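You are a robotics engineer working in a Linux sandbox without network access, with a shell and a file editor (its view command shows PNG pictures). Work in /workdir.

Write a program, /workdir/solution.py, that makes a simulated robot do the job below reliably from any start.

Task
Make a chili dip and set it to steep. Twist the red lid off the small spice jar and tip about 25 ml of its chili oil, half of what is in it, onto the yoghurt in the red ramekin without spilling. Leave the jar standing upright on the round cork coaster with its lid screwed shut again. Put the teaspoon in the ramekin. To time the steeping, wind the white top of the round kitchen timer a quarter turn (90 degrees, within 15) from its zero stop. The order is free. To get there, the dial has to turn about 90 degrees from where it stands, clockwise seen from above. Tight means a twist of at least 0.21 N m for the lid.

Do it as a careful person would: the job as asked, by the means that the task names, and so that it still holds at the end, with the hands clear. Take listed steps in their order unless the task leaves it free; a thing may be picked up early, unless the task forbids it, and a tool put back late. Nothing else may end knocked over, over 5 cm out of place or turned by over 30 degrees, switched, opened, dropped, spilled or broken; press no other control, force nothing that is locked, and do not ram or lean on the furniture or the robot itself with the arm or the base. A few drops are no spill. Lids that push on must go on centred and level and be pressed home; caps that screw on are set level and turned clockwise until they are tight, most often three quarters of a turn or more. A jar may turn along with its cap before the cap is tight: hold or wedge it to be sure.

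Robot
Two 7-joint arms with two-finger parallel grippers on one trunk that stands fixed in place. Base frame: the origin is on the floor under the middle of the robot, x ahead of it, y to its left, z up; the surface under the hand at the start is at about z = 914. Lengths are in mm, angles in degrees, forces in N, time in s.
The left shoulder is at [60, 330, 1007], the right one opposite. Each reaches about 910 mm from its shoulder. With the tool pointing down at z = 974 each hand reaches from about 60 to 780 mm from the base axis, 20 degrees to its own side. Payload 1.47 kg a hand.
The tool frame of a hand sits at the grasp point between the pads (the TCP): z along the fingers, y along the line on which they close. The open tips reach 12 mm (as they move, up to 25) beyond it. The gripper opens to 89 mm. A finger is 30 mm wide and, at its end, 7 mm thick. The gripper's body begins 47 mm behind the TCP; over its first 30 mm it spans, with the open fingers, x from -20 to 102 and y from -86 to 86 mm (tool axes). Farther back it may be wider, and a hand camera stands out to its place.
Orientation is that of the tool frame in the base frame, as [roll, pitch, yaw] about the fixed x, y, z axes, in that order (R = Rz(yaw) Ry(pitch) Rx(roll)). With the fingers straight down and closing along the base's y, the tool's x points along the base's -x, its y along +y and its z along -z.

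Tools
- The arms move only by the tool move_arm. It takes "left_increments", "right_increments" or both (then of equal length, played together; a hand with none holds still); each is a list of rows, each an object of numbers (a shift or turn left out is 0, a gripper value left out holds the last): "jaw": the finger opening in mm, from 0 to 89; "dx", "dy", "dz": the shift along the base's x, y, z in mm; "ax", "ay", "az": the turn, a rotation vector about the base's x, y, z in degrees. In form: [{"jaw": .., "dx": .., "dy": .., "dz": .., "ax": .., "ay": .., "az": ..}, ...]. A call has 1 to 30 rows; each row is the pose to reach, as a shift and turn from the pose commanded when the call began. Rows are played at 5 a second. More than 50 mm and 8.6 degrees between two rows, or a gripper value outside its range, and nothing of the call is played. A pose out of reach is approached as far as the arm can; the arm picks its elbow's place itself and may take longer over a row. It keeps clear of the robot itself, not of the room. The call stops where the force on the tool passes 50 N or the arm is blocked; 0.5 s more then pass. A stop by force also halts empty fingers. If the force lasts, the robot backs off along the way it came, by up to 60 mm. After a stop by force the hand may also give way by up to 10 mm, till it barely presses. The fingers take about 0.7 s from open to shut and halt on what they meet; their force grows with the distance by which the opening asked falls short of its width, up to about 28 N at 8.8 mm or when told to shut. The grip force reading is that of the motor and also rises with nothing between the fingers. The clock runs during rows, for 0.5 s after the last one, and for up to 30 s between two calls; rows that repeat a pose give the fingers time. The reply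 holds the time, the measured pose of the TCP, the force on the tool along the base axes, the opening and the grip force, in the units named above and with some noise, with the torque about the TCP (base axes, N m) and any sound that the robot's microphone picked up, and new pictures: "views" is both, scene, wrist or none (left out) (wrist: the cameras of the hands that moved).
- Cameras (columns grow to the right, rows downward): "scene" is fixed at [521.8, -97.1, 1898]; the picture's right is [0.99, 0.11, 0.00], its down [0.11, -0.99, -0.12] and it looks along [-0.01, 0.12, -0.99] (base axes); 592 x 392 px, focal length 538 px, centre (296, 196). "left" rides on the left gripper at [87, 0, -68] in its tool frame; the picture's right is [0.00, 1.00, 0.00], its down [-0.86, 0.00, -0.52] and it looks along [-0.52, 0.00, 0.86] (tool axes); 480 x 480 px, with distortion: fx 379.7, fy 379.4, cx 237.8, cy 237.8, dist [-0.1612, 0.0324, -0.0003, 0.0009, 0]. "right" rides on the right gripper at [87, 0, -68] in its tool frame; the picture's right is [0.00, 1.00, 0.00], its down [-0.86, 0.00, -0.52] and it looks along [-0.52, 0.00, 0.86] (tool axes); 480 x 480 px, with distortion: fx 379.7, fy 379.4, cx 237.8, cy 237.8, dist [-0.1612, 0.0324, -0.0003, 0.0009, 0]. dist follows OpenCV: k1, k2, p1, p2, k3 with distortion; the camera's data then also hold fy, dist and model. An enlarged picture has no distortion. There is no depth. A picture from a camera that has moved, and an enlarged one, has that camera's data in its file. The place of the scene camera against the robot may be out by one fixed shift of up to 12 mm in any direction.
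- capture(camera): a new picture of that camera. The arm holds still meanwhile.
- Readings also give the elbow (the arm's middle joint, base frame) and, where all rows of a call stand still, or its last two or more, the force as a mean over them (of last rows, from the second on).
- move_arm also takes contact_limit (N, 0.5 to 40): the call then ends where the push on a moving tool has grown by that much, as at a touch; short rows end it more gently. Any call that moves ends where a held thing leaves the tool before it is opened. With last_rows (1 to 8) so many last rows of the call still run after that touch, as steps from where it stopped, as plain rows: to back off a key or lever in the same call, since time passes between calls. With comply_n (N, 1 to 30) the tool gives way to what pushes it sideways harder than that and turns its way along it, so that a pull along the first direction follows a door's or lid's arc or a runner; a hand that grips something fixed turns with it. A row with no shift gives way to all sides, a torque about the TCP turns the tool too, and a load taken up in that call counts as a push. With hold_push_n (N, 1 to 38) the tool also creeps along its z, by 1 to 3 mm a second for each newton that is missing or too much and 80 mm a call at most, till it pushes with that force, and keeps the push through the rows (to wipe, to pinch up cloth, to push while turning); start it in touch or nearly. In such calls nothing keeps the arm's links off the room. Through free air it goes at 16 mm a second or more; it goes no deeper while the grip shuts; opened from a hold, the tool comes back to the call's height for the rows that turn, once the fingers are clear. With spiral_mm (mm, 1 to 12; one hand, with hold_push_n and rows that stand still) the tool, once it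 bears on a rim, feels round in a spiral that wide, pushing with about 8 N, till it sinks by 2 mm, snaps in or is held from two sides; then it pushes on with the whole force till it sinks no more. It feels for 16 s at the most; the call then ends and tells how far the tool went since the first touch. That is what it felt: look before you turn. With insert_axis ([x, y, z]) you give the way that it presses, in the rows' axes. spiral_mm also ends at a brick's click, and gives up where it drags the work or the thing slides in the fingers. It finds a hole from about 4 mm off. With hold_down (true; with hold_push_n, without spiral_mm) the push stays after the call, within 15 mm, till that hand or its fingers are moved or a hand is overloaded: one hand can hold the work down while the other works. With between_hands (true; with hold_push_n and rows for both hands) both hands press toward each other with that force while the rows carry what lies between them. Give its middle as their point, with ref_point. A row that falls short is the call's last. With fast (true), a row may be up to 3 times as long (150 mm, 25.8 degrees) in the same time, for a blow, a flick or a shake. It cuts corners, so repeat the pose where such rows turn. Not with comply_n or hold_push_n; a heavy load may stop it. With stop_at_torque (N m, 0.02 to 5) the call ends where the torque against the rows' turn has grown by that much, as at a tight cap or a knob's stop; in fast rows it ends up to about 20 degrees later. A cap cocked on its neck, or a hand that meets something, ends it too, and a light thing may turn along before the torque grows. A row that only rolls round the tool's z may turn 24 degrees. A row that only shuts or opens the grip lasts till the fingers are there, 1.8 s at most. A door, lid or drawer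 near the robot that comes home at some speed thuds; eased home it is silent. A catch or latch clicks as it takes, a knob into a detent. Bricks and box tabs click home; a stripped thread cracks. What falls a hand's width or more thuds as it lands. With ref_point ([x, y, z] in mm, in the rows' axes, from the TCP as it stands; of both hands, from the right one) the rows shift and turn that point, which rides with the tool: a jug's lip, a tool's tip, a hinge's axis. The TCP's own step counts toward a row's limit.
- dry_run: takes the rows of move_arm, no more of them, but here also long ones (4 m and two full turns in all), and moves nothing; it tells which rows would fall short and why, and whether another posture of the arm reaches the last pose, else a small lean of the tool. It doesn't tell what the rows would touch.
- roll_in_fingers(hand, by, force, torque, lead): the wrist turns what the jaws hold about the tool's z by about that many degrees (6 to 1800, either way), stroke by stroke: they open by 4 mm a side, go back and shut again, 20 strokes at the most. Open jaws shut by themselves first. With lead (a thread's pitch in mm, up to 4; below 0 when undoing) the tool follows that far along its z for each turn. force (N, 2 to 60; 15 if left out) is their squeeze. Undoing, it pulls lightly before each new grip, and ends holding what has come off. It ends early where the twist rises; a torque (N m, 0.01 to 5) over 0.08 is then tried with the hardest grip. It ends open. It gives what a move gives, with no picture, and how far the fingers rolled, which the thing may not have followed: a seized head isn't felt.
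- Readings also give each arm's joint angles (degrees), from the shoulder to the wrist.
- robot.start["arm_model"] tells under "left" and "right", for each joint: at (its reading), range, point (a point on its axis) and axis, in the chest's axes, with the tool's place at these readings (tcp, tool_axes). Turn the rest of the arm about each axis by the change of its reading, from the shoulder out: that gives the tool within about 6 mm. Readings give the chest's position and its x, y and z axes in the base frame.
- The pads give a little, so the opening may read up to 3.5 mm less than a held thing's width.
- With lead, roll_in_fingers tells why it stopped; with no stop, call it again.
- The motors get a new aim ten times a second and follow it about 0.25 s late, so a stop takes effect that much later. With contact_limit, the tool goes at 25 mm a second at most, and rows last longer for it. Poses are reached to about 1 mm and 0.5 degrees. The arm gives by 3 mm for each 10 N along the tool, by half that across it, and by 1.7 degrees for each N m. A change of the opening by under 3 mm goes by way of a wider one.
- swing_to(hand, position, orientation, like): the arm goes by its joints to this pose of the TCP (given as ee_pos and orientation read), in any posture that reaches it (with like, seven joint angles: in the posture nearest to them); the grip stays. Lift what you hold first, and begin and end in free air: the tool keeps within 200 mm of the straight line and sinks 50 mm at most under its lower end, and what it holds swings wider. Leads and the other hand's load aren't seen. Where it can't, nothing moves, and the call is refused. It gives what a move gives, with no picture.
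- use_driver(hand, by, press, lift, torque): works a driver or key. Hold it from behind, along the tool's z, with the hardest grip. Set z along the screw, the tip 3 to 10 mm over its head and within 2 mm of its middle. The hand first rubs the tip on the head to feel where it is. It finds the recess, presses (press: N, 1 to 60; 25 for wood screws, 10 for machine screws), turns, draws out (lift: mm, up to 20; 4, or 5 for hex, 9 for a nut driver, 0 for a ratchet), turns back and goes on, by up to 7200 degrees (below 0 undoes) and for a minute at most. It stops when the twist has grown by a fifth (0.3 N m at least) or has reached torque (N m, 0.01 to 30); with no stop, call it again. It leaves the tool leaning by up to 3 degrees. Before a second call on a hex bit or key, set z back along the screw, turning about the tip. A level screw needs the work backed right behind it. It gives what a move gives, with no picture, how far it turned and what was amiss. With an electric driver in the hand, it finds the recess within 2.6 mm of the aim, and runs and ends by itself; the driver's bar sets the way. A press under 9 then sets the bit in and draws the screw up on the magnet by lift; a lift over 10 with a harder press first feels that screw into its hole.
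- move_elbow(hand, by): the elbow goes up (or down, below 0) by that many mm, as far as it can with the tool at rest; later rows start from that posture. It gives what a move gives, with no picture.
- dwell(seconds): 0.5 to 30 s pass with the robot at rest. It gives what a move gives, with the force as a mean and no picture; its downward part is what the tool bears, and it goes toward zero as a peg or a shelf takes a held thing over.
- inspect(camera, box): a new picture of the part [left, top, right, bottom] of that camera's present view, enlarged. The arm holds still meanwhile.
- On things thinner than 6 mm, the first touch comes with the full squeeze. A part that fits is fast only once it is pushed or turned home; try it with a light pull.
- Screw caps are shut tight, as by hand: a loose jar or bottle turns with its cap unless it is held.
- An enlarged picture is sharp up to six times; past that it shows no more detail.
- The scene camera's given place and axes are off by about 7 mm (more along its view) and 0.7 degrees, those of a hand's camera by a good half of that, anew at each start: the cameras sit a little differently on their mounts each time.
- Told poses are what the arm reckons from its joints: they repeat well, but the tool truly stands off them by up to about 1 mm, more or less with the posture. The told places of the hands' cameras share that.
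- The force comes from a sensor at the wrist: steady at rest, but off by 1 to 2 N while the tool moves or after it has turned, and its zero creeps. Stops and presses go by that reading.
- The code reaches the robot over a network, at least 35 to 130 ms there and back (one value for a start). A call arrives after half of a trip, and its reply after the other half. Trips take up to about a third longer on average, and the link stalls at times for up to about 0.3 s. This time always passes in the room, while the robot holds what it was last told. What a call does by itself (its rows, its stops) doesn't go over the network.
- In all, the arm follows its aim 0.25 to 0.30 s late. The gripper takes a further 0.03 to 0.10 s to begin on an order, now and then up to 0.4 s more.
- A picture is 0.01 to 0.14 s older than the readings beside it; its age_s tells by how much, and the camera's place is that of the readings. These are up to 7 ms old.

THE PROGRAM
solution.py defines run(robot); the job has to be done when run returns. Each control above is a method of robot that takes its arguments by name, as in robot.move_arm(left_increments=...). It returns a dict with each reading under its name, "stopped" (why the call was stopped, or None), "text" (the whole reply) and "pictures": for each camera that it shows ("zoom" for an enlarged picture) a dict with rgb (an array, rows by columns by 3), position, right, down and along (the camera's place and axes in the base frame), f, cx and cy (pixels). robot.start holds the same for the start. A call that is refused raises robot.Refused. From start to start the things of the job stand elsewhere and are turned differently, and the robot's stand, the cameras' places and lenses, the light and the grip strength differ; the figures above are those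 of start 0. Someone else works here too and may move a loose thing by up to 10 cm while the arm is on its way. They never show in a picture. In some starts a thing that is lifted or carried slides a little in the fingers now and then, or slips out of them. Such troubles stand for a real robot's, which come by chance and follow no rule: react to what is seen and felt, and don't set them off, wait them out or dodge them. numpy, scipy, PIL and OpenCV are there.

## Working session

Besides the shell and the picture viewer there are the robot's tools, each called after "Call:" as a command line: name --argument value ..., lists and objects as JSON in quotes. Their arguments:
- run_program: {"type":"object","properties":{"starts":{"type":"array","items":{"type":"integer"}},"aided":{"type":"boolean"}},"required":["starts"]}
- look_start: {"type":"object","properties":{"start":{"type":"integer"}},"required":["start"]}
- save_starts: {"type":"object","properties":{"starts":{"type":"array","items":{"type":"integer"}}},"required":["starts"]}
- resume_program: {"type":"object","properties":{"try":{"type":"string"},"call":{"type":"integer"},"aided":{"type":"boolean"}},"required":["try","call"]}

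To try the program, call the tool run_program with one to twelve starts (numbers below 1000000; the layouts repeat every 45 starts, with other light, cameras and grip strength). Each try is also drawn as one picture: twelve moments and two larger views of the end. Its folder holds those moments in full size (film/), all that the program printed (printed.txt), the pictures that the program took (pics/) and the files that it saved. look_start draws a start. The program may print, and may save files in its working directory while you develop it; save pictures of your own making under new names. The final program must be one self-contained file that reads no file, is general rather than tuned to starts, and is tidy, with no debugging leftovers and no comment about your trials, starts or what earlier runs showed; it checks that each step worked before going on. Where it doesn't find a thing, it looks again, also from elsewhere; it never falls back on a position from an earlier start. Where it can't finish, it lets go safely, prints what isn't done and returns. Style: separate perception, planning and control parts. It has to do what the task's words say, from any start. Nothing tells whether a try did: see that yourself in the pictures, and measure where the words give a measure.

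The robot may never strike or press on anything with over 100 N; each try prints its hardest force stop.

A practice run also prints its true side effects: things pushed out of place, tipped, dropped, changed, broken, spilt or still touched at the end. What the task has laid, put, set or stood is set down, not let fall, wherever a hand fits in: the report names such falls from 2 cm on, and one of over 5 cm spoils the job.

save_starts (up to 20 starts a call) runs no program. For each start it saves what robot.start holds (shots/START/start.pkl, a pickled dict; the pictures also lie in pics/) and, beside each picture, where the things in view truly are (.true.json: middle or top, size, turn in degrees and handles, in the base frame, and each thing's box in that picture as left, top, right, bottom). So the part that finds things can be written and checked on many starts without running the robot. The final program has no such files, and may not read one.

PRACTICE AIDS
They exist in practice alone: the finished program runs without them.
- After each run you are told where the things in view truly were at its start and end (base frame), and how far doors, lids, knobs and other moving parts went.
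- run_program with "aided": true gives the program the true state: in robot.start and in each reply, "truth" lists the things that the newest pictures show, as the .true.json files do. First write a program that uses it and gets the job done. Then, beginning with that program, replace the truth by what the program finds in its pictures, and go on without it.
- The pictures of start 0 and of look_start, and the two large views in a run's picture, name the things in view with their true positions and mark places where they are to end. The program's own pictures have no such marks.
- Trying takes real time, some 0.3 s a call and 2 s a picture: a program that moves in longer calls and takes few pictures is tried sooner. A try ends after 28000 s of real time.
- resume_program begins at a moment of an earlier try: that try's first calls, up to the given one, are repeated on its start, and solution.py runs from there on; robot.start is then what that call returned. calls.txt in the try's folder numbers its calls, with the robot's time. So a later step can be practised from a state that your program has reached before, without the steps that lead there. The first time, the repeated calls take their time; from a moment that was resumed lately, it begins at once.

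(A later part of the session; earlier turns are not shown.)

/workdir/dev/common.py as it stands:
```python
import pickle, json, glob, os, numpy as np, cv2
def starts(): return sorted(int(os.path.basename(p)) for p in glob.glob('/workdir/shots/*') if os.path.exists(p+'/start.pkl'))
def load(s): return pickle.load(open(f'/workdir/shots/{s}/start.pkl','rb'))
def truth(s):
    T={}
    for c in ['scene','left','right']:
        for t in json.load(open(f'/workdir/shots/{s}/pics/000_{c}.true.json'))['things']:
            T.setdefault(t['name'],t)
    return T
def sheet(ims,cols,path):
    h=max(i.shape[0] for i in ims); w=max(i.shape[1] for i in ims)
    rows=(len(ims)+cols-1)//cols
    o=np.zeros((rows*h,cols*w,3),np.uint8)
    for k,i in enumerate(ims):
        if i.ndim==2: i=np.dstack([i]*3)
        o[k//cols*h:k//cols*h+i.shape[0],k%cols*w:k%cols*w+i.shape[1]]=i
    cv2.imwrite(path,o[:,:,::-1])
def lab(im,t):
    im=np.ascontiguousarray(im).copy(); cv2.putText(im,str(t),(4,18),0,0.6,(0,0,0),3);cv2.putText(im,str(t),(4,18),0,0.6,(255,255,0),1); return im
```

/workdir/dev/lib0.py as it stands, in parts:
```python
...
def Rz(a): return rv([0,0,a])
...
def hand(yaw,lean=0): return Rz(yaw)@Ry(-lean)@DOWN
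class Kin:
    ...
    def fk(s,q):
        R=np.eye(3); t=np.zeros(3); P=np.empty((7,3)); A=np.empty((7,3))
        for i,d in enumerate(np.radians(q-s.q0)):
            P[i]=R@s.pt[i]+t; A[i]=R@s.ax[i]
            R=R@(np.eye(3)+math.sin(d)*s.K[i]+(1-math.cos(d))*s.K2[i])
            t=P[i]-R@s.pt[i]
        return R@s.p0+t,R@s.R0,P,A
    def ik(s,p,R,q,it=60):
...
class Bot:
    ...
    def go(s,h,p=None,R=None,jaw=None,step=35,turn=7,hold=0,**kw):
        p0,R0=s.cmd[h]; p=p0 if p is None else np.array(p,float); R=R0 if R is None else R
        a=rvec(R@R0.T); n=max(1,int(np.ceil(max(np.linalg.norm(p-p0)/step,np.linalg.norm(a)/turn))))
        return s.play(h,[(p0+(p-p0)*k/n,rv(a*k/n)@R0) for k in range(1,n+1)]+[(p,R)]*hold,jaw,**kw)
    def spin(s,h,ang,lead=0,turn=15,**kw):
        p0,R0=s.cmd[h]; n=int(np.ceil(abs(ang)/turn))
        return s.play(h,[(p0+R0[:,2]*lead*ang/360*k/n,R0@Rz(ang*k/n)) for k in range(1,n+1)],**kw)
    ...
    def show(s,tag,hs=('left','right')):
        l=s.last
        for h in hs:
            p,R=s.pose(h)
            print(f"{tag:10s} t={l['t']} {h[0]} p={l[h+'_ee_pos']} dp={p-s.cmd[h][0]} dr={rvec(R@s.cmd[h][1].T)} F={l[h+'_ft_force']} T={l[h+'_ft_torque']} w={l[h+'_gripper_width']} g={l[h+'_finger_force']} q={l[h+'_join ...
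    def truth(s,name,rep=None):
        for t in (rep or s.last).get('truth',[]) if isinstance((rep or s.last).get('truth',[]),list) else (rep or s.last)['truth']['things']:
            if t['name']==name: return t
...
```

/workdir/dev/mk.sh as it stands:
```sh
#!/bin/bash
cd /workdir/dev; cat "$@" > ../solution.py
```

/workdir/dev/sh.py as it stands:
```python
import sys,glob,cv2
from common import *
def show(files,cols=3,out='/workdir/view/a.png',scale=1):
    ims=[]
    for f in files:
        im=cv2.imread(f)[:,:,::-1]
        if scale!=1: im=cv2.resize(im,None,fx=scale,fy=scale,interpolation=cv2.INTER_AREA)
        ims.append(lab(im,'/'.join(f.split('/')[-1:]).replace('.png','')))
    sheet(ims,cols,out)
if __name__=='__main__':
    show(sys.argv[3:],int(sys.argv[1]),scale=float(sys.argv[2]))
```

View /workdir/view/a.png

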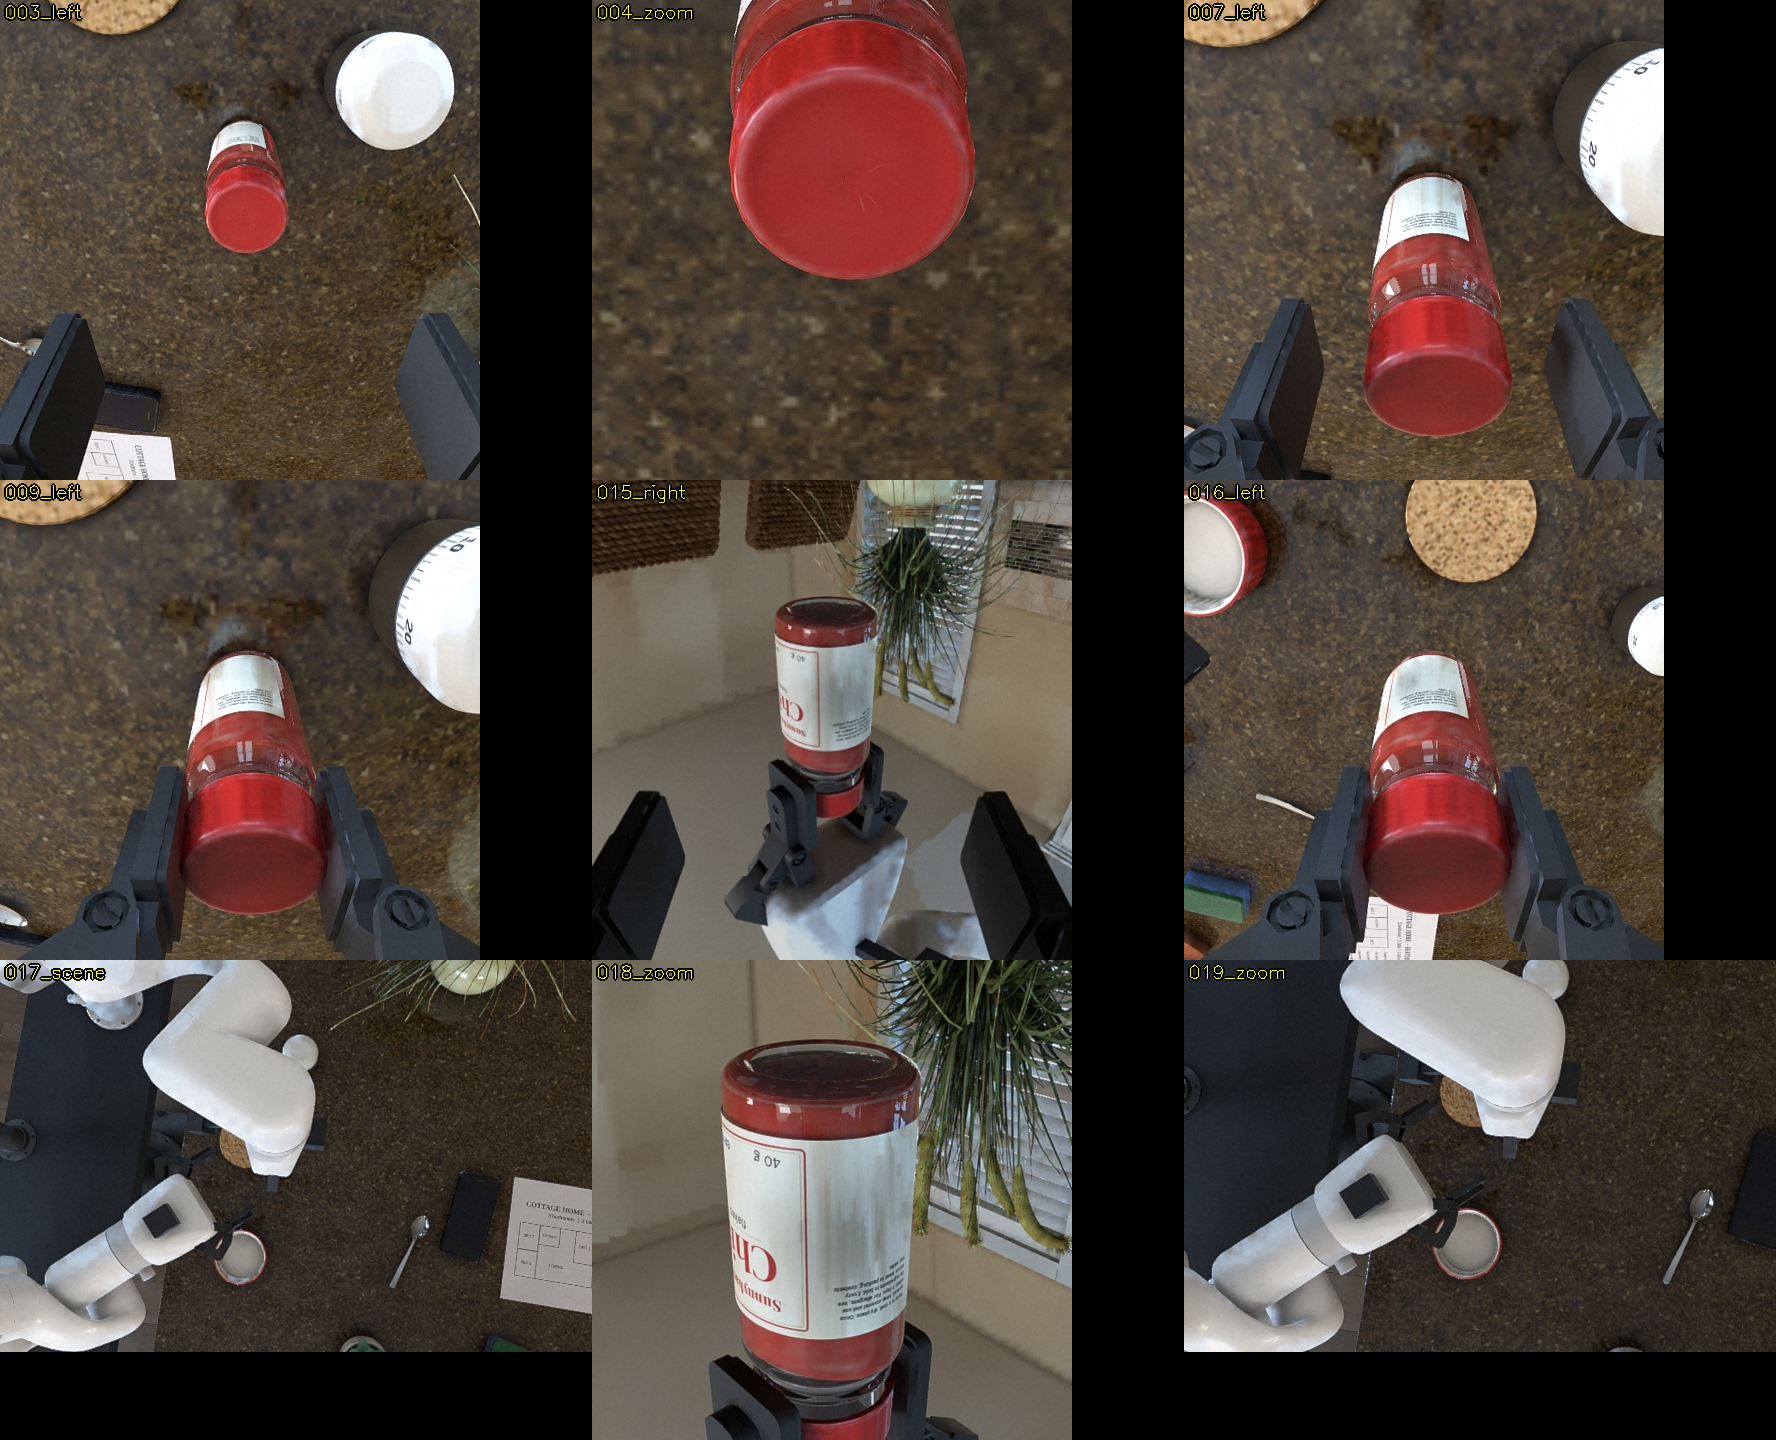

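```bash
cd /workdir/dev; python3 -c "
exec(open('lib0.py').read())
from common import *
d=load(0); k=Kin(d,'right'); q=np.array(d['right_joint angles'])
for yaw in [-30,-15,0]:
  for p in [[500,20,1090],[420,20,1090],[500,80,1090],[420,80,1090]]:
    qq=q
    for l in range(0,91,15): qq,n=k.ik(np.array(p),hand(yaw,l),qq)
    P=k.fk(qq)[2]
    print(yaw,p,qq,round(n,1),P[3],P[5])
"
cat > e2.py <<'E'
def run(robot):
    b=Bot(robot)
    j=np.array(b.truth('lid')['centre'])
    RL=hand(0)
    b.go('left',j+[0,0,100],RL)
    b.go('left',j+[0,0,15],jaw=70)
    b.go('left',jaw=0); b.show('grip',['left'])
    H=np.array([500,40,1090.])
    b.go('left',j+[0,0,140]); b.go('left',H+[0,0,64]); b.show('lift',['left'])
    R=hand(-10,90)
    b.go('right',[400,-80,1150],hand(-10,45)); b.show('side',['right'])
    b.go('right',H-R[:,2]*70,R); b.show('side',['right'])
    r=robot.capture(camera='right');print(b.truth('spice jar',r),b.truth('lid',r))
    r=robot.capture(camera='scene')
    b.go('right',H-R[:,2]*3,R,step=20); b.show('side')
    b.go('right',jaw=0); b.show('hold'); print(b.last['text'][-200:])
    r=robot.capture(camera='right');print(b.truth('spice jar',r),b.truth('lid',r))
    r=robot.capture(camera='left')
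    for i in range(14):
        b.spin('left',-20,lead=2,turn=10); b.show('un%d'%i); print([l for l in b.last['text'].split('\n') if 'sound' in l or 'heard' in l])
        if i%4==3:
            r=robot.capture(camera='right');print(b.truth('spice jar',r),b.truth('lid',r))
    print(b.last['text'][-200:])
E
./mk.sh lib0.py e2.py
```

```text
-30 [500, 20, 1090] [ 62.75  17.73   2.65 107.79 -87.59  94.76 -54.38] 0.2 [ 121.52 -205.15 1269.97] [ 255.27   89.85 1134.24]
-30 [420, 20, 1090] [ 56.16  13.74  20.35 113.91 -83.96 105.54 -51.7 ] 0.2 [ 110.15 -222.3  1279.79] [ 176.36   91.69 1137.09]
-30 [500, 80, 1090] [ 73.43  27.79  -7.16  93.81 -83.46  94.32 -58.55] 0.1 [ 118.3  -156.76 1241.78] [ 253.79  147.21 1129.6 ]
-30 [420, 80, 1090] [ 69.    23.42   9.17  99.96 -83.23 106.5  -55.35] 0.1 [ 110.91 -173.85 1255.1 ] [ 174.97  149.21 1133.17]
-15 [500, 20, 1090] [ 54.49   6.89   8.31 121.87 -98.49  81.08 -50.77] 0.0 [ 104.16 -254.97 1291.5 ] [ 246.42   27.04 1137.98]
-15 [420, 20, 1090] [ 46.04   1.72  27.65 128.3  -91.46  89.5  -50.19] 0.0 [  80.8  -273.26 1298.33] [ 166.55   27.51 1138.57]
-15 [500, 80, 1090] [ 67.66  16.11  -2.01 109.93 -95.03  82.17 -53.61] 0.3 [ 111.72 -208.88 1273.8 ] [ 245.58   84.68 1135.08]
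-15 [420, 80, 1090] [ 61.84  11.89  15.1  116.02 -91.45  93.16 -52.5 ] 0.2 [  99.8  -226.56 1283.12] [ 165.85   85.54 1136.26]
0 [500, 20, 1090] [  42.32   -2.49   14.31  131.97 -112.34   64.54  -45.17] 0.0 [  79.38 -294.73 1301.79] [ 253.24  -33.86 1143.5 ]
0 [420, 20, 1090] [  30.38  -11.69   36.22  139.54 -101.07   67.59  -46.29] 0.0 [  28.86 -312.24 1302.36] [ 173.24  -34.9  1142.43]
0 [500, 80, 1090] [  58.22    6.61    3.25  121.67 -108.88   68.19  -48.16] 0.0 [ 102.63 -255.47 1291.87] [ 253.24   23.41 1140.6 ]
0 [420, 80, 1090] [  50.63    1.02   21.7   128.76 -101.78   76.73  -48.99] 0.0 [  79.21 -275.92 1298.94] [ 173.24   22.69 1139.79]
```

Call:
run_program --starts '[0]' --aided true

```text
start 0: the program ran to its end; ended at 31 s after 30 calls; force stops 0; side effects: spice jar is still touched; spice jar/cap is still touched; picture: runs/007_start0/film.png
truly, at the start (base frame, mm): spice jar middle [535.0, 111.0, 964.0], turned 9.0 degrees; ramekin middle [426.0, -172.0, 937.0], turned -26.0 degrees; coaster middle [408.0, 33.0, 917.0], turned -40.0 degrees; teaspoon middle [716.0, -131.0, 921.0], turned 71.0 degrees; dial middle [486.0, 193.0, 962.0], turned to 0.0 degrees (shut 0.0, open 355.0); lid middle [535.0, 111.0, 1008.0], turned 9.0 degrees; kitchen timer middle [486.0, 193.0, 931.0], turned -113.0 degrees; grass leaves middle [646.0, 358.0, 1092.0], turned to 1.4 degrees (shut -85.0, open 70.0); grass leaves middle [694.0, 327.0, 1073.0], turned to 0.3 degrees (shut -85.0, open 70.0)
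truly, at the end (base frame, mm): spice jar middle [500.0, 40.0, 1094.0], turned 9.0 degrees; ramekin middle [426.0, -172.0, 937.0], turned -26.0 degrees; coaster middle [408.0, 33.0, 917.0], turned -40.0 degrees; teaspoon middle [716.0, -131.0, 921.0], turned 71.0 degrees; dial middle [486.0, 193.0, 962.0], turned to 0.0 degrees (shut 0.0, open 355.0); lid middle [500.0, 39.0, 1142.0], turned -70.0 degrees; grass leaves middle [694.0, 327.0, 1073.0], turned to 0.3 degrees (shut -85.0, open 70.0); grass leaves middle [646.0, 358.0, 1092.0], turned to 1.4 degrees (shut -85.0, open 70.0); mobile phone middle [820.0, -56.0, 920.0], turned -11.0 degrees; grass leaves middle [767.0, 327.0, 1084.0], turned to 0.1 degrees (shut -85.0, open 70.0); grass leaves middle [780.0, 333.0, 1124.0], turned to 0.2 degrees (shut -85.0, open 70.0); grass leaves middle [784.0, 339.0, 1118.0], turned to 0.0 degrees (shut -85.0, open 70.0); succulent middle [650.0, -320.0, 966.0], turned 20.0 degrees
truly, parts that move: dial turns from 0 (shut) to 355 (open) degrees: 0 at the start, 0 to 0 on the way, 0 at the end; grass leaves turns from -85 (shut) to 70 (open) degrees: 1.4 at the start, 1.4 to 1.4 on the way, 1.4 at the end; grass leaves turns from -85 (shut) to 70 (open) degrees: 0.3 at the start, 0.3 to 0.3 on the way, 0.3 at the end; grass leaves turns from -85 (shut) to 70 (open) degrees: 0.1 at the start, 0.1 to 0.2 on the way, 0.2 at the end; grass leaves turns from -85 (shut) to 70 (open) degrees: 0 at the start, 0 to 0.1 on the way, 0 at the end; top peninsula stack drawer slides from 0 (shut) to 380 (open) mm: 0 at the start, 0 to 0 on the way, 0 at the end
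 -0.4] T=[-0.02, -0.21, -0.09] w=41.9 g=27.9 q=[10.7, 10.7, 55.4, 122.8, -106.0, 84.3, -51.1]
[]
un9        t=26.6 l p=[500.1, 40.2, 1156.1] dp=[0.1  0.2  0.99] dr=[ 0.1  -0.28  0.  ] F=[2.7, 0.3, 2.3] T=[0.0, -0.06, -0.05] w=38.9 g=27.4 q=[65.2, 17.4, -42.2, 67.8, 11.6, 98.7, 46.1]
un9        t=26.6 r p=[496.6, 40.6, 1089.1] dp=[-0.45  0.08 -0.9 ] dr=[ 0.15 -0.13 -0.  ] F=[-2.9, 0.1, -0.3] T=[0.0, -0.2, 0.0] w=41.9 g=27.5 q=[10.7, 10.7, 55.4, 122.8, -106.0, 84.3, -51.1]
[]
un10       t=27.6 l p=[500.1, 40.3, 1156.3] dp=[0.1  0.3  1.08] dr=[ 0.05 -0.22  0.2 ] F=[2.5, 0.6, 2.6] T=[-0.05, 0.02, -0.05] w=38.9 g=27.2 q=[66.4, 17.8, -44.1, 67.7, 12.3, 98.9, 65.9]
un10       t=27.6 r p=[496.7, 40.6, 1089.1] dp=[-0.35  0.08 -0.9 ] dr=[ 0.24 -0.18 -0.  ] F=[-2.7, 0.0, -0.1] T=[0.01, -0.15, 0.02] w=41.9 g=27.3 q=[10.7, 10.8, 55.4, 122.8, -106.0, 84.3, -51.1]
[]
un11       t=28.7 l p=[500.1, 40.3, 1156.5] dp=[0.1  0.3  1.17] dr=[ 0.12 -0.19  0.1 ] F=[2.3, 0.7, 3.2] T=[-0.03, 0.05, -0.05] w=38.9 g=27.7 q=[67.7, 18.4, -46.1, 67.5, 13.0, 99.2, 85.3]
un11       t=28.7 r p=[496.8, 40.5, 1089.1] dp=[-0.25 -0.02 -0.9 ] dr=[ 0.27 -0.14 -0.  ] F=[-2.0, -0.3, -0.7] T=[0.04, -0.24, 0.0] w=41.9 g=28.1 q=[10.6, 10.7, 55.4, 122.8, -106.0, 84.2, -51.0]
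[]
{'name': 'spice jar', 'centre': [500.0, 40.0, 1094.0], 'size': [43.0, 43.0, 100.0], 'yaw': 9.0, 'tilt': 0, 'foot_top_z': [1044.0, 1144.0]} {'name': 'lid', 'centre': [500.0, 40.0, 1141.0], 'size': [39.0, 39.0, 18.0], 'yaw': -110.0, 'tilt': 0, 'foot_top_z': [1132.0, 1151.0]}
un12       t=29.8 l p=[500.4, 40.1, 1156.9] dp=[0.4  0.1  1.46] dr=[ 0.18 -0.13 -0.  ] F=[1.1, 0.9, 3.2] T=[-0.01, 0.01, -0.04] w=38.9 g=28.0 q=[68.8, 19.1, -48.2, 67.1, 14.1, 99.6, 104.6]
un12       t=29.8 r p=[497.1, 40.3, 1089.2] dp=[ 0.05 -0.22 -0.8 ] dr=[ 0.29 -0.07  0.  ] F=[-1.0, -0.3, -0.4] T=[0.05, -0.14, -0.03] w=41.9 g=27.6 q=[10.6, 10.7, 55.4, 122.8, -105.9, 84.1, -51.1]
[]
un13       t=31.0 l p=[500.3, 39.9, 1156.9] dp=[ 0.3  -0.1   1.34] dr=[0.1  0.02 0.3 ] F=[0.5, 0.7, 3.3] T=[-0.02, 0.01, 0.0] w=38.9 g=27.9 q=[71.8, 20.6, -53.4, 66.8, 16.6, 100.3, 123.5]
un13       t=31.0 r p=[497.4, 40.4, 1089.1] dp=[ 0.35 -0.12 -0.9 ] dr=[0.3  0.03 0.  ] F=[-0.3, -0.3, -0.4] T=[0.03, -0.09, -0.03] w=41.9 g=27.7 q=[10.6, 10.8, 55.4, 122.7, -105.9, 84.1, -51.2]
[]

right_elbow: [135.0, -272.1, 1289.2]
left joints allow a turn about the tool's z of: [300.0, -70.0]
chest position: [-0.0, 0.0, 1006.9]
chest axes: [[1.0, 0.0, 0.0], [0.0, 1.0, 0.0], [0.0, 0.0, 1.0]]
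```

```bash
cd /workdir/runs/007_start0; grep -v "^\[\]" printed.txt | cut -c1-135 | head -40; cd /workdir/dev; python3 sh.py 4 1 $(ls ../runs/007_start0/pics/*.png | tail -7) ../runs/007_start0/film/11*
```

```text
grip       t=6.1 l p=[534.5, 111.0, 1023.4] dp=[-0.5  0.   0.4] dr=[0. 0. 0.] F=[0.1, 0.1, 0.0] T=[-0.03, 0.01, 0.01] w=38.9 g=27.9 q=[
lift       t=8.9 l p=[500.5, 40.2, 1154.4] dp=[0.5 0.2 0.4] dr=[-0.   0.   0.1] F=[-0.1, 0.0, -1.2] T=[-0.01, 0.01, 0.0] w=38.9 g=27.4 
side       t=10.9 r p=[400.1, -79.7, 1150.4] dp=[0.1 0.3 0.4] dr=[ 0.1   0.18 -0.13] F=[-0.1, 0.3, -0.2] T=[-0.04, -0.02, -0.02] w=88.7
side       t=13.1 r p=[431.2, 52.2, 1089.7] dp=[ 0.14  0.04 -0.3 ] dr=[ 0.19  0.06 -0.  ] F=[0.1, 0.2, -0.5] T=[-0.02, -0.09, -0.02] w=
{'name': 'spice jar', 'centre': [501.0, 40.0, 1095.0], 'size': [43.0, 43.0, 100.0], 'yaw': 9.0, 'tilt': 0, 'foot_top_z': [1045.0, 1145.
side       t=14.7 l p=[500.1, 40.0, 1154.2] dp=[0.1 0.  0.2] dr=[0. 0. 0.] F=[0.0, -0.2, -1.9] T=[0.01, 0.0, -0.01] w=38.9 g=27.5 q=[48
side       t=14.7 r p=[497.9, 40.8, 1089.6] dp=[ 0.85  0.28 -0.4 ] dr=[ 0.2   0.04 -0.  ] F=[-0.1, 0.6, -0.6] T=[-0.02, -0.09, -0.07] w
hold       t=15.9 l p=[500.2, 40.0, 1154.2] dp=[0.2 0.  0.2] dr=[0. 0. 0.] F=[-0.1, -0.1, -1.9] T=[0.01, -0.02, -0.01] w=38.9 g=27.6 q=
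hold       t=15.9 r p=[497.6, 40.6, 1089.6] dp=[ 0.55  0.08 -0.4 ] dr=[ 0.2   0.04 -0.  ] F=[0.1, 0.6, -0.4] T=[-0.02, -0.08, -0.06] w=
ight_elbow: [133.8, -272.1, 1288.9]
right joints allow a turn about the tool's z of: [230.0, -120.0]
chest position: [-0.0, 0.0, 1006.9]
chest axes: [[1.0, 0.0, 0.0], [0.0, 1.0, 0.0], [0.0, 0.0, 1.0]]
{'name': 'spice jar', 'centre': [500.0, 40.0, 1095.0], 'size': [43.0, 43.0, 100.0], 'yaw': 9.0, 'tilt': 0, 'foot_top_z': [1045.0, 1145.
un0        t=17.2 l p=[500.3, 40.0, 1154.0] dp=[ 0.3   0.   -0.11] dr=[-0.03  0.09  0.2 ] F=[0.0, -0.3, -0.8] T=[-0.03, 0.04, -0.17] w=
un0        t=17.2 r p=[497.7, 40.7, 1089.2] dp=[ 0.65  0.18 -0.8 ] dr=[0.09 0.04 0.2 ] F=[0.0, 1.1, -0.4] T=[-0.02, -0.06, 0.08] w=41.9
un1        t=18.2 l p=[500.3, 39.7, 1154.4] dp=[ 0.3  -0.3   0.18] dr=[-0.  -0.   0.1] F=[0.0, -0.6, -0.8] T=[-0.03, -0.02, -0.01] w=38
un1        t=18.2 r p=[497.6, 40.7, 1089.3] dp=[ 0.55  0.18 -0.7 ] dr=[ 0.09  0.03 -0.  ] F=[-0.1, 1.1, -0.1] T=[-0.03, -0.02, -0.03] w
un2        t=19.3 l p=[500.4, 39.4, 1154.4] dp=[ 0.4  -0.6   0.07] dr=[-0.09  0.05 -0.1 ] F=[0.1, -0.5, 0.2] T=[-0.04, -0.01, -0.02] w=
un2        t=19.3 r p=[497.5, 40.6, 1089.1] dp=[ 0.45  0.08 -0.9 ] dr=[-0. -0. -0.] F=[0.0, 0.9, -0.6] T=[-0.07, -0.1, -0.02] w=41.9 g=
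un3        t=20.3 l p=[500.1, 39.5, 1155.2] dp=[ 0.1  -0.5   0.76] dr=[-0.1   0.02  0.1 ] F=[0.2, -0.6, 0.4] T=[0.0, -0.04, -0.01] w=38
un3        t=20.3 r p=[497.4, 40.7, 1089.6] dp=[ 0.35  0.18 -0.4 ] dr=[ 0. -0. -0.] F=[-0.4, 1.1, -0.1] T=[-0.05, -0.03, -0.06] w=41.9 
{'name': 'spice jar', 'centre': [500.0, 40.0, 1095.0], 'size': [43.0, 43.0, 100.0], 'yaw': 9.0, 'tilt': 0, 'foot_top_z': [1045.0, 1145.
un4        t=21.4 l p=[500.4, 39.4, 1155.4] dp=[ 0.4  -0.6   0.84] dr=[-0.  0.  0.] F=[0.2, -0.5, 0.5] T=[0.0, -0.05, -0.04] w=38.9 g=2
un4        t=21.4 r p=[497.4, 40.7, 1089.7] dp=[ 0.35  0.18 -0.3 ] dr=[-0. -0. -0.] F=[-0.3, 1.0, -0.4] T=[-0.06, -0.07, -0.04] w=41.9 
un5        t=22.4 l p=[499.9, 39.7, 1155.7] dp=[-0.1  -0.3   1.03] dr=[-0.04 -0.14 -0.1 ] F=[1.6, -0.6, 1.3] T=[-0.02, -0.07, -0.02] w=
un5        t=22.4 r p=[496.8, 40.8, 1089.6] dp=[-0.25  0.28 -0.4 ] dr=[ 0.09 -0.04 -0.  ] F=[-1.7, 0.9, -0.5] T=[-0.06, -0.17, -0.01] w
un6        t=23.5 l p=[500.2, 39.7, 1155.8] dp=[ 0.2  -0.3   1.02] dr=[ 0.01 -0.14 -0.1 ] F=[2.0, -0.6, 1.7] T=[0.03, -0.07, -0.01] w=3
un6        t=23.5 r p=[496.7, 40.7, 1089.5] dp=[-0.35  0.18 -0.5 ] dr=[ 0.18 -0.09 -0.  ] F=[-2.1, 0.7, -0.3] T=[-0.03, -0.16, -0.04] w
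un7        t=24.5 l p=[500.2, 39.7, 1156.0] dp=[ 0.2  -0.3   1.11] dr=[ 0.03 -0.22 -0.1 ] F=[2.4, -0.1, 1.8] T=[0.0, -0.07, -0.01] w=38
un7        t=24.5 r p=[496.6, 40.6, 1089.4] dp=[-0.45  0.08 -0.6 ] dr=[ 0.17 -0.11  0.1 ] F=[-2.2, 0.5, -0.3] T=[-0.01, -0.17, -0.07] w
{'name': 'spice jar', 'centre': [499.0, 40.0, 1095.0], 'size': [43.0, 43.0, 100.0], 'yaw': 9.0, 'tilt': 0, 'foot_top_z': [1045.0, 1145.
un8        t=25.6 l p=[500.3, 40.1, 1155.9] dp=[0.3 0.1 0.9] dr=[ 0.  -0.2  0.1] F=[2.4, -0.1, 2.1] T=[-0.03, -0.02, -0.04] w=38.9 g=28
un8        t=25.6 r p=[496.7, 40.7, 1089.1] dp=[-0.35  0.18 -0.9 ] dr=[ 0.16 -0.12 -0.  ] F=[-2.4, 1.1, -0.4] T=[-0.02, -0.21, -0.09] w
un9        t=26.6 l p=[500.1, 40.2, 1156.1] dp=[0.1  0.2  0.99] dr=[ 0.1  -0.28  0.  ] F=[2.7, 0.3, 2.3] T=[0.0, -0.06, -0.05] w=38.9 g
un9        t=26.6 r p=[496.6, 40.6, 1089.1] dp=[-0.45  0.08 -0.9 ] dr=[ 0.15 -0.13 -0.  ] F=[-2.9, 0.1, -0.3] T=[0.0, -0.2, 0.0] w=41.9
un10       t=27.6 l p=[500.1, 40.3, 1156.3] dp=[0.1  0.3  1.08] dr=[ 0.05 -0.22  0.2 ] F=[2.5, 0.6, 2.6] T=[-0.05, 0.02, -0.05] w=38.9 
un10       t=27.6 r p=[496.7, 40.6, 1089.1] dp=[-0.35  0.08 -0.9 ] dr=[ 0.24 -0.18 -0.  ] F=[-2.7, 0.0, -0.1] T=[0.01, -0.15, 0.02] w=4
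un11       t=28.7 l p=[500.1, 40.3, 1156.5] dp=[0.1  0.3  1.17] dr=[ 0.12 -0.19  0.1 ] F=[2.3, 0.7, 3.2] T=[-0.03, 0.05, -0.05] w=38.9 
un11       t=28.7 r p=[496.8, 40.5, 1089.1] dp=[-0.25 -0.02 -0.9 ] dr=[ 0.27 -0.14 -0.  ] F=[-2.0, -0.3, -0.7] T=[0.04, -0.24, 0.0] w=4
```

View /workdir/view/a.png

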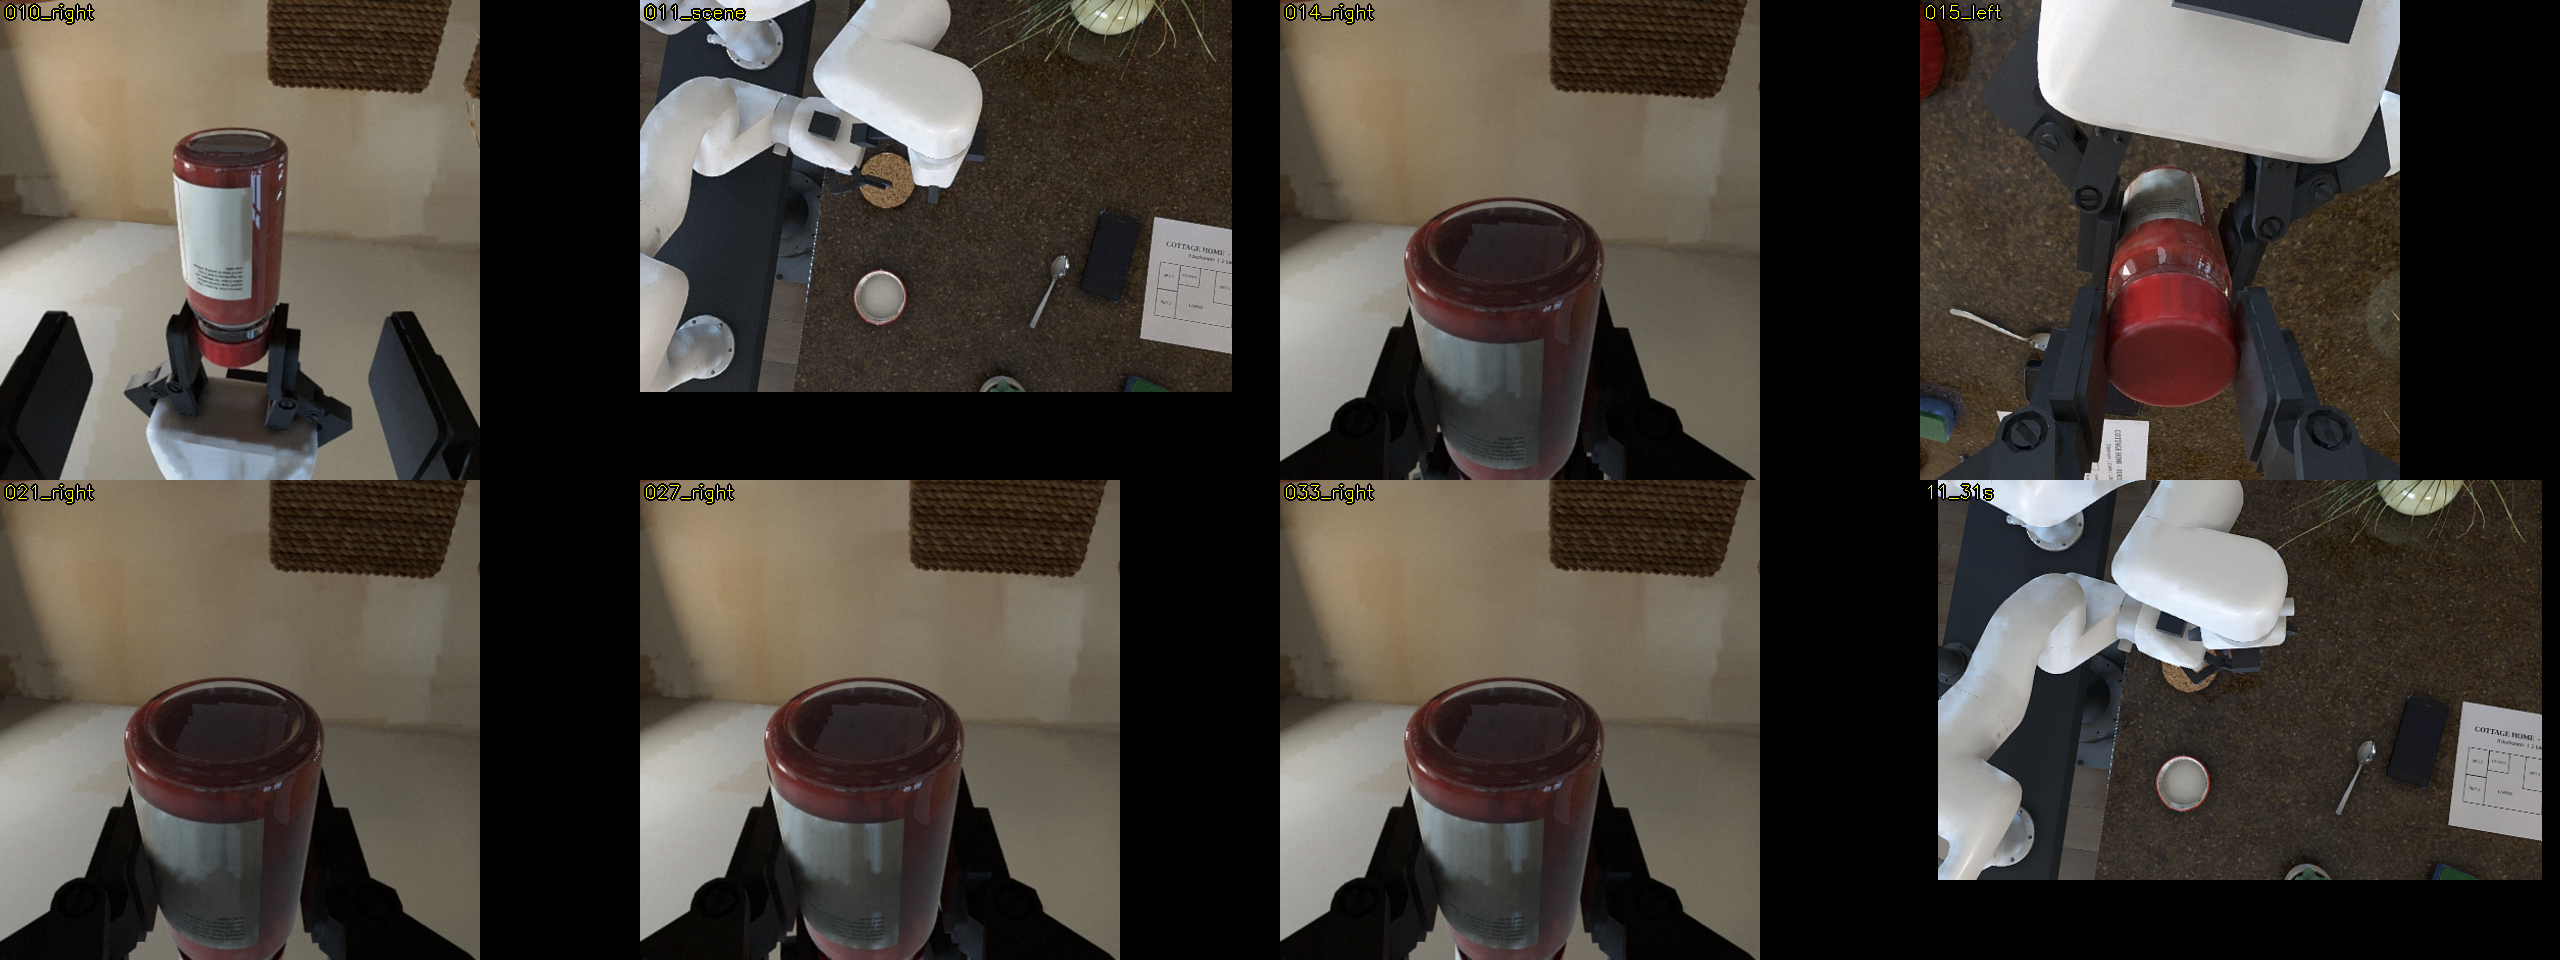

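```bash
cd /workdir/dev; cat > e3.py <<'E'
def run(robot):
    b=Bot(robot)
    def tr():
        r=robot.capture(camera='right');print(b.truth('spice jar',r),b.truth('lid',r))
    for i in range(5):
        p,R=b.cmd['left']
        r=b.go('left',p+[0,0,12],step=2,contact_limit=5); b.show('pull',['left'])
        if not r['stopped']: break
        b.go('left',p,R)
        b.spin('left',-15,lead=4.5,turn=10); b.show('un%d'%i,['left'])
    b.go('left',b.cmd['left'][0]+[0,0,40]); tr()
    robot.capture(camera='left')
    print(b.last['text'])
E
./mk.sh lib0.py e3.py
```

```text
(no output)
```

Call:
resume_program --try "runs/007_start0" --call 30 --aided true

```text
start 0: the program ran to its end; ended at 34 s after 4 calls; force stops 0; side effects: spice jar is still touched; spice jar/cap is still touched; picture: runs/008_start0/film.png
truly, at the start (base frame, mm): spice jar middle [535.0, 111.0, 964.0], turned 9.0 degrees; ramekin middle [426.0, -172.0, 937.0], turned -26.0 degrees; coaster middle [408.0, 33.0, 917.0], turned -40.0 degrees; teaspoon middle [716.0, -131.0, 921.0], turned 71.0 degrees; dial middle [486.0, 193.0, 962.0], turned to 0.0 degrees (shut 0.0, open 355.0); lid middle [535.0, 111.0, 1008.0], turned 9.0 degrees; kitchen timer middle [486.0, 193.0, 931.0], turned -113.0 degrees; grass leaves middle [646.0, 358.0, 1092.0], turned to 1.4 degrees (shut -85.0, open 70.0); grass leaves middle [694.0, 327.0, 1073.0], turned to 0.3 degrees (shut -85.0, open 70.0)
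truly, at the end (base frame, mm): spice jar middle [500.0, 40.0, 1095.0], turned 9.0 degrees; ramekin middle [426.0, -172.0, 937.0], turned -26.0 degrees; coaster middle [408.0, 33.0, 917.0], turned -40.0 degrees; teaspoon middle [716.0, -131.0, 921.0], turned 71.0 degrees; lid middle [500.0, 39.0, 1193.0], turned -70.0 degrees; grass leaves middle [694.0, 327.0, 1073.0], turned to 0.3 degrees (shut -85.0, open 70.0); grass leaves middle [646.0, 358.0, 1092.0], turned to 1.4 degrees (shut -85.0, open 70.0); mobile phone middle [820.0, -56.0, 920.0], turned -11.0 degrees; grass leaves middle [767.0, 327.0, 1084.0], turned to 0.1 degrees (shut -85.0, open 70.0); grass leaves middle [780.0, 333.0, 1124.0], turned to 0.2 degrees (shut -85.0, open 70.0); grass leaves middle [784.0, 339.0, 1118.0], turned to 0.0 degrees (shut -85.0, open 70.0); succulent middle [650.0, -320.0, 966.0], turned 20.0 degrees
truly, parts that move: dial turns from 0 (shut) to 355 (open) degrees: 0 at the start, 0 to 0 on the way, 0 at the end; grass leaves turns from -85 (shut) to 70 (open) degrees: 1.4 at the start, 1.4 to 1.4 on the way, 1.4 at the end; grass leaves turns from -85 (shut) to 70 (open) degrees: 0.3 at the start, 0.3 to 0.3 on the way, 0.3 at the end; grass leaves turns from -85 (shut) to 70 (open) degrees: 0.1 at the start, 0.1 to 0.2 on the way, 0.2 at the end; grass leaves turns from -85 (shut) to 70 (open) degrees: 0 at the start, 0 to 0.1 on the way, 0 at the end; top peninsula stack drawer slides from 0 (shut) to 380 (open) mm: 0 at the start, 0 to 0 on the way, 0 at the end
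pull       t=32.8 l p=[499.9, 39.8, 1167.8] dp=[-0.4 -0.3 -1.1] dr=[ 0.1   0.02 -0.2 ] F=[0.2, 0.5, -0.5] T=[-0.01, 0.0, 0.0] w=38.9 g=27.9 q=[69.9, 21.8, -52.9, 63.1, 17.5, 102.8, 123.1]
{'name': 'spice jar', 'centre': [500.0, 40.0, 1095.0], 'size': [43.0, 43.0, 100.0], 'yaw': 9.0, 'tilt': 0, 'foot_top_z': [1045.0, 1145.0]} {'name': 'lid', 'centre': [500.0, 39.0, 1193.0], 'size': [39.0, 39.0, 18.0], 'yaw': -70.0, 'tilt': 0, 'foot_top_z': [1184.0, 1202.0]}
t: 33.9
left_ee_pos: [500.4, 40.0, 1208.0]
left_orientation: [-180.0, -0.2, 100.2]
left_ft_force: [0.0, 0.5, -0.5]
left_ft_torque: [-0.05, 0.0, -0.01]
left_gripper_width: 38.9
left_finger_force: 27.9
left_joint angles: [59.0, 28.4, -50.3, 44.6, 23.5, 114.5, 122.8]
left_elbow: [181.0, 206.0, 1249.0]
right_ee_pos: [497.4, 40.7, 1089.7]
right_orientation: [119.3, 89.8, 109.3]
right_ft_force: [0.1, 0.4, -0.2]
right_ft_torque: [-0.02, -0.03, -0.05]
right_gripper_width: 41.9
right_finger_force: 27.9
right_joint angles: [10.6, 10.7, 55.4, 122.6, -105.8, 84.0, -51.4]
right_elbow: [134.1, -272.1, 1288.9]
left joints allow a turn about the tool's z of: [310.0, -60.0]
chest position: [0.1, 0.0, 1006.9]
chest axes: [[1.0, 0.0, -0.0001], [0.0, 1.0, 0.0], [0.0001, 0.0, 1.0]]
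```

```bash
cd /workdir/dev; cat >> lib0.py <<'E'
CAM=np.array([87,0,-68.])
def look_pose(target,dist,yaw,lean,off=15):
    R=hand(yaw,lean); a=np.radians(31-off); d=R@np.array([-np.sin(a),0,np.cos(a)])
    return np.array(target)-d*dist-R@CAM,R
def proj(pic,P):
    d=np.asarray(P,float)-pic['position']; x=d@pic['right']/(d@pic['along']); y=d@pic['down']/(d@pic['along'])
    if 'dist' in pic:
        k=pic['dist']; r2=x*x+y*y; g=1+k[0]*r2+k[1]*r2*r2; x=x*g; y=y*g
    return np.stack([pic['cx']+pic['f']*x,pic['cy']+pic.get('fy',pic['f'])*y],-1)
def zoom(robot,cam,pic,P,rad):
    u,v=proj(pic,P); r=rad*pic['f']/np.linalg.norm(P-pic['position'])
    return robot.inspect(camera=cam,box=[int(max(0,u-r)),int(max(0,v-r)),int(min(480,u+r)),int(min(480,v+r))])
E
cat > e4.py <<'E'
def run(robot):
    b=Bot(robot)
    ram=np.array([426,-172,960.])
    b.go('left',[450,150,1200]); b.spin('left',190); b.show('l',['left'])
    lip=np.array([-55,0,20.])
    def at(t,z):
        R=hand(-10,90-t); return ram+Rz(-10)@[-10,0,z]-R@lip,R
    p,R=at(45,110); b.go('right',p,R,turn=4,step=20); b.show('r',['right'])
    p,R=at(58,50); b.go('right',p,R,turn=3,step=15); b.show('r',['right'])
    b.go('left',*look_pose(ram,230,-100,25)); b.show('l',['left'])
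    pic=robot.capture(camera='left')['pictures']['left']
    for t in [60,64,68,71,74,77,80,83,86,89,92]:
        p,R=at(t,15+35/np.tan(np.radians(t)))
        b.go('right',p,R,turn=1,step=5)
        b.last=robot.dwell(seconds=4); b.show('t%d'%t,['right']); print(b.last['text'].split('chest axes')[1][60:], [l for l in b.last['text'].split('\n') if 'mean' in l])
        r=zoom(robot,'left',pic,ram,65); print(b.truth('spice jar',r),b.truth('ramekin',r))
    robot.capture(camera='right')
E
./mk.sh lib0.py e4.py
```

```text
(no output)
```

Call:
resume_program --try "runs/008_start0" --call 34 --aided true

```text
start 0: the program ran to its end; ended at 116 s after 40 calls; force stops 0; side effects: spice jar tipped; spice jar is still touched; spice jar/cap is still touched; picture: runs/009_start0/film.png
truly, at the start (base frame, mm): spice jar middle [535.0, 111.0, 964.0], turned 9.0 degrees; ramekin middle [426.0, -172.0, 937.0], turned -26.0 degrees; coaster middle [408.0, 33.0, 917.0], turned -40.0 degrees; teaspoon middle [716.0, -131.0, 921.0], turned 71.0 degrees; dial middle [486.0, 193.0, 962.0], turned to 0.0 degrees (shut 0.0, open 355.0); lid middle [535.0, 111.0, 1008.0], turned 9.0 degrees; kitchen timer middle [486.0, 193.0, 931.0], turned -113.0 degrees; grass leaves middle [646.0, 358.0, 1092.0], turned to 1.4 degrees (shut -85.0, open 70.0); grass leaves middle [694.0, 327.0, 1073.0], turned to 0.3 degrees (shut -85.0, open 70.0)
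truly, at the end (base frame, mm): spice jar middle [367.0, -162.0, 992.0], turned 85.0 degrees; ramekin middle [426.0, -172.0, 937.0], turned -25.0 degrees; teaspoon middle [716.0, -131.0, 921.0], turned 71.0 degrees; dial middle [486.0, 193.0, 962.0], turned to 0.0 degrees (shut 0.0, open 355.0); lid middle [432.0, -136.0, 1095.0], turned -90.0 degrees; top peninsula stack drawer middle [490.0, -10.0, 771.0], slid to 0.0 (shut 0.0, open 380.0); succulent middle [650.0, -320.0, 966.0], turned 20.0 degrees; kitchen timer middle [486.0, 193.0, 931.0], turned -113.0 degrees; mobile phone middle [820.0, -56.0, 920.0], turned -11.0 degrees
truly, parts that move: dial turns from 0 (shut) to 355 (open) degrees: 0 at the start, 0 to 0 on the way, 0 at the end; grass leaves turns from -85 (shut) to 70 (open) degrees: 1.4 at the start, 1.4 to 1.4 on the way, 1.4 at the end; grass leaves turns from -85 (shut) to 70 (open) degrees: 0.3 at the start, 0.3 to 0.3 on the way, 0.3 at the end; grass leaves turns from -85 (shut) to 70 (open) degrees: 0.1 at the start, 0.1 to 0.2 on the way, 0.2 at the end; grass leaves turns from -85 (shut) to 70 (open) degrees: 0 at the start, 0 to 0 on the way, 0 at the end; top peninsula stack drawer slides from 0 (shut) to 380 (open) mm: 0 at the start, 0 to 0 on the way, 0 at the end
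', 'centre': [365.0, -161.0, 989.0], 'size': [43.0, 43.0, 100.0], 'yaw': 53.0, 'tilt': 80, 'foot_top_z': [953.0, 1025.0]} {'name': 'ramekin', 'centre': [426.0, -172.0, 937.0], 'size': [90.0, 88.0, 46.0], 'yaw': -25.0, 'tilt': 0, 'foot_top_z': [914.0, 960.0]}
t83        t=97.6 r p=[359.7, -160.3, 991.8] dp=[-0.29  0.06 -0.65] dr=[ 0.1  -0.02  0.31] F=[0.1, -0.2, -0.3] T=[0.03, 0.0, 0.0] w=41.6 g=28.3 q=[44.1, -30.4, -10.1, 141.8, -11.1, 63.6, -130.7]
 ['left_mean force: [-0.1, 0.12, -0.28]', 'right_mean force: [-0.02, -0.27, -0.16]']
{'name': 'spice jar', 'centre': [365.0, -161.0, 990.0], 'size': [43.0, 43.0, 100.0], 'yaw': 61.0, 'tilt': 83, 'foot_top_z': [957.0, 1023.0]} {'name': 'ramekin', 'centre': [426.0, -172.0, 937.0], 'size': [90.0, 88.0, 46.0], 'yaw': -25.0, 'tilt': 0, 'foot_top_z': [914.0, 960.0]}
t86        t=103.7 r p=[360.8, -160.2, 992.8] dp=[ 0.05  0.29 -0.76] dr=[-0.25 -0.26  0.29] F=[-0.1, -0.1, 0.2] T=[0.03, -0.01, 0.0] w=41.6 g=27.7 q=[44.5, -28.5, -11.4, 139.6, -9.3, 65.7, -132.4]
 ['left_mean force: [0.03, 0.04, -0.15]', 'right_mean force: [0.04, -0.23, -0.05]']
{'name': 'spice jar', 'centre': [366.0, -161.0, 991.0], 'size': [43.0, 43.0, 100.0], 'yaw': 68.0, 'tilt': 86, 'foot_top_z': [960.0, 1022.0]} {'name': 'ramekin', 'centre': [426.0, -172.0, 937.0], 'size': [90.0, 88.0, 46.0], 'yaw': -25.0, 'tilt': 0, 'foot_top_z': [914.0, 960.0]}
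t89        t=109.6 r p=[361.2, -160.4, 994.2] dp=[-0.45  0.25 -0.45] dr=[ 0.06 -0.21  0.4 ] F=[-0.1, -0.1, 0.0] T=[0.01, -0.02, -0.01] w=41.6 g=27.4 q=[44.9, -26.9, -13.0, 137.6, -7.1, 67.9, -134.5]
 ['left_mean force: [-0.11, 0.02, -0.06]', 'right_mean force: [0.06, -0.13, -0.18]']
{'name': 'spice jar', 'centre': [366.0, -161.0, 992.0], 'size': [43.0, 43.0, 100.0], 'yaw': 77.0, 'tilt': 89, 'foot_top_z': [963.0, 1020.0]} {'name': 'ramekin', 'centre': [426.0, -172.0, 937.0], 'size': [90.0, 88.0, 46.0], 'yaw': -25.0, 'tilt': 0, 'foot_top_z': [914.0, 960.0]}
t92        t=115.7 r p=[362.5, -160.9, 994.8] dp=[-0.21 -0.06 -0.89] dr=[-0.15 -0.28  0.3 ] F=[-1.1, -0.8, -0.3] T=[0.09, -0.13, -0.03] w=41.6 g=28.1 q=[45.3, -24.7, -14.4, 135.2, -5.2, 70.3, -136.3]
 ['left_mean force: [0.94, 0.65, -0.34]', 'right_mean force: [-1.01, -0.9, -0.11]']
{'name': 'spice jar', 'centre': [367.0, -162.0, 992.0], 'size': [43.0, 43.0, 100.0], 'yaw': 85.0, 'tilt': 92, 'foot_top_z': [963.0, 1021.0]} {'name': 'ramekin', 'centre': [426.0, -172.0, 937.0], 'size': [90.0, 88.0, 46.0], 'yaw': -25.0, 'tilt': 0, 'foot_top_z': [914.0, 960.0]}
```

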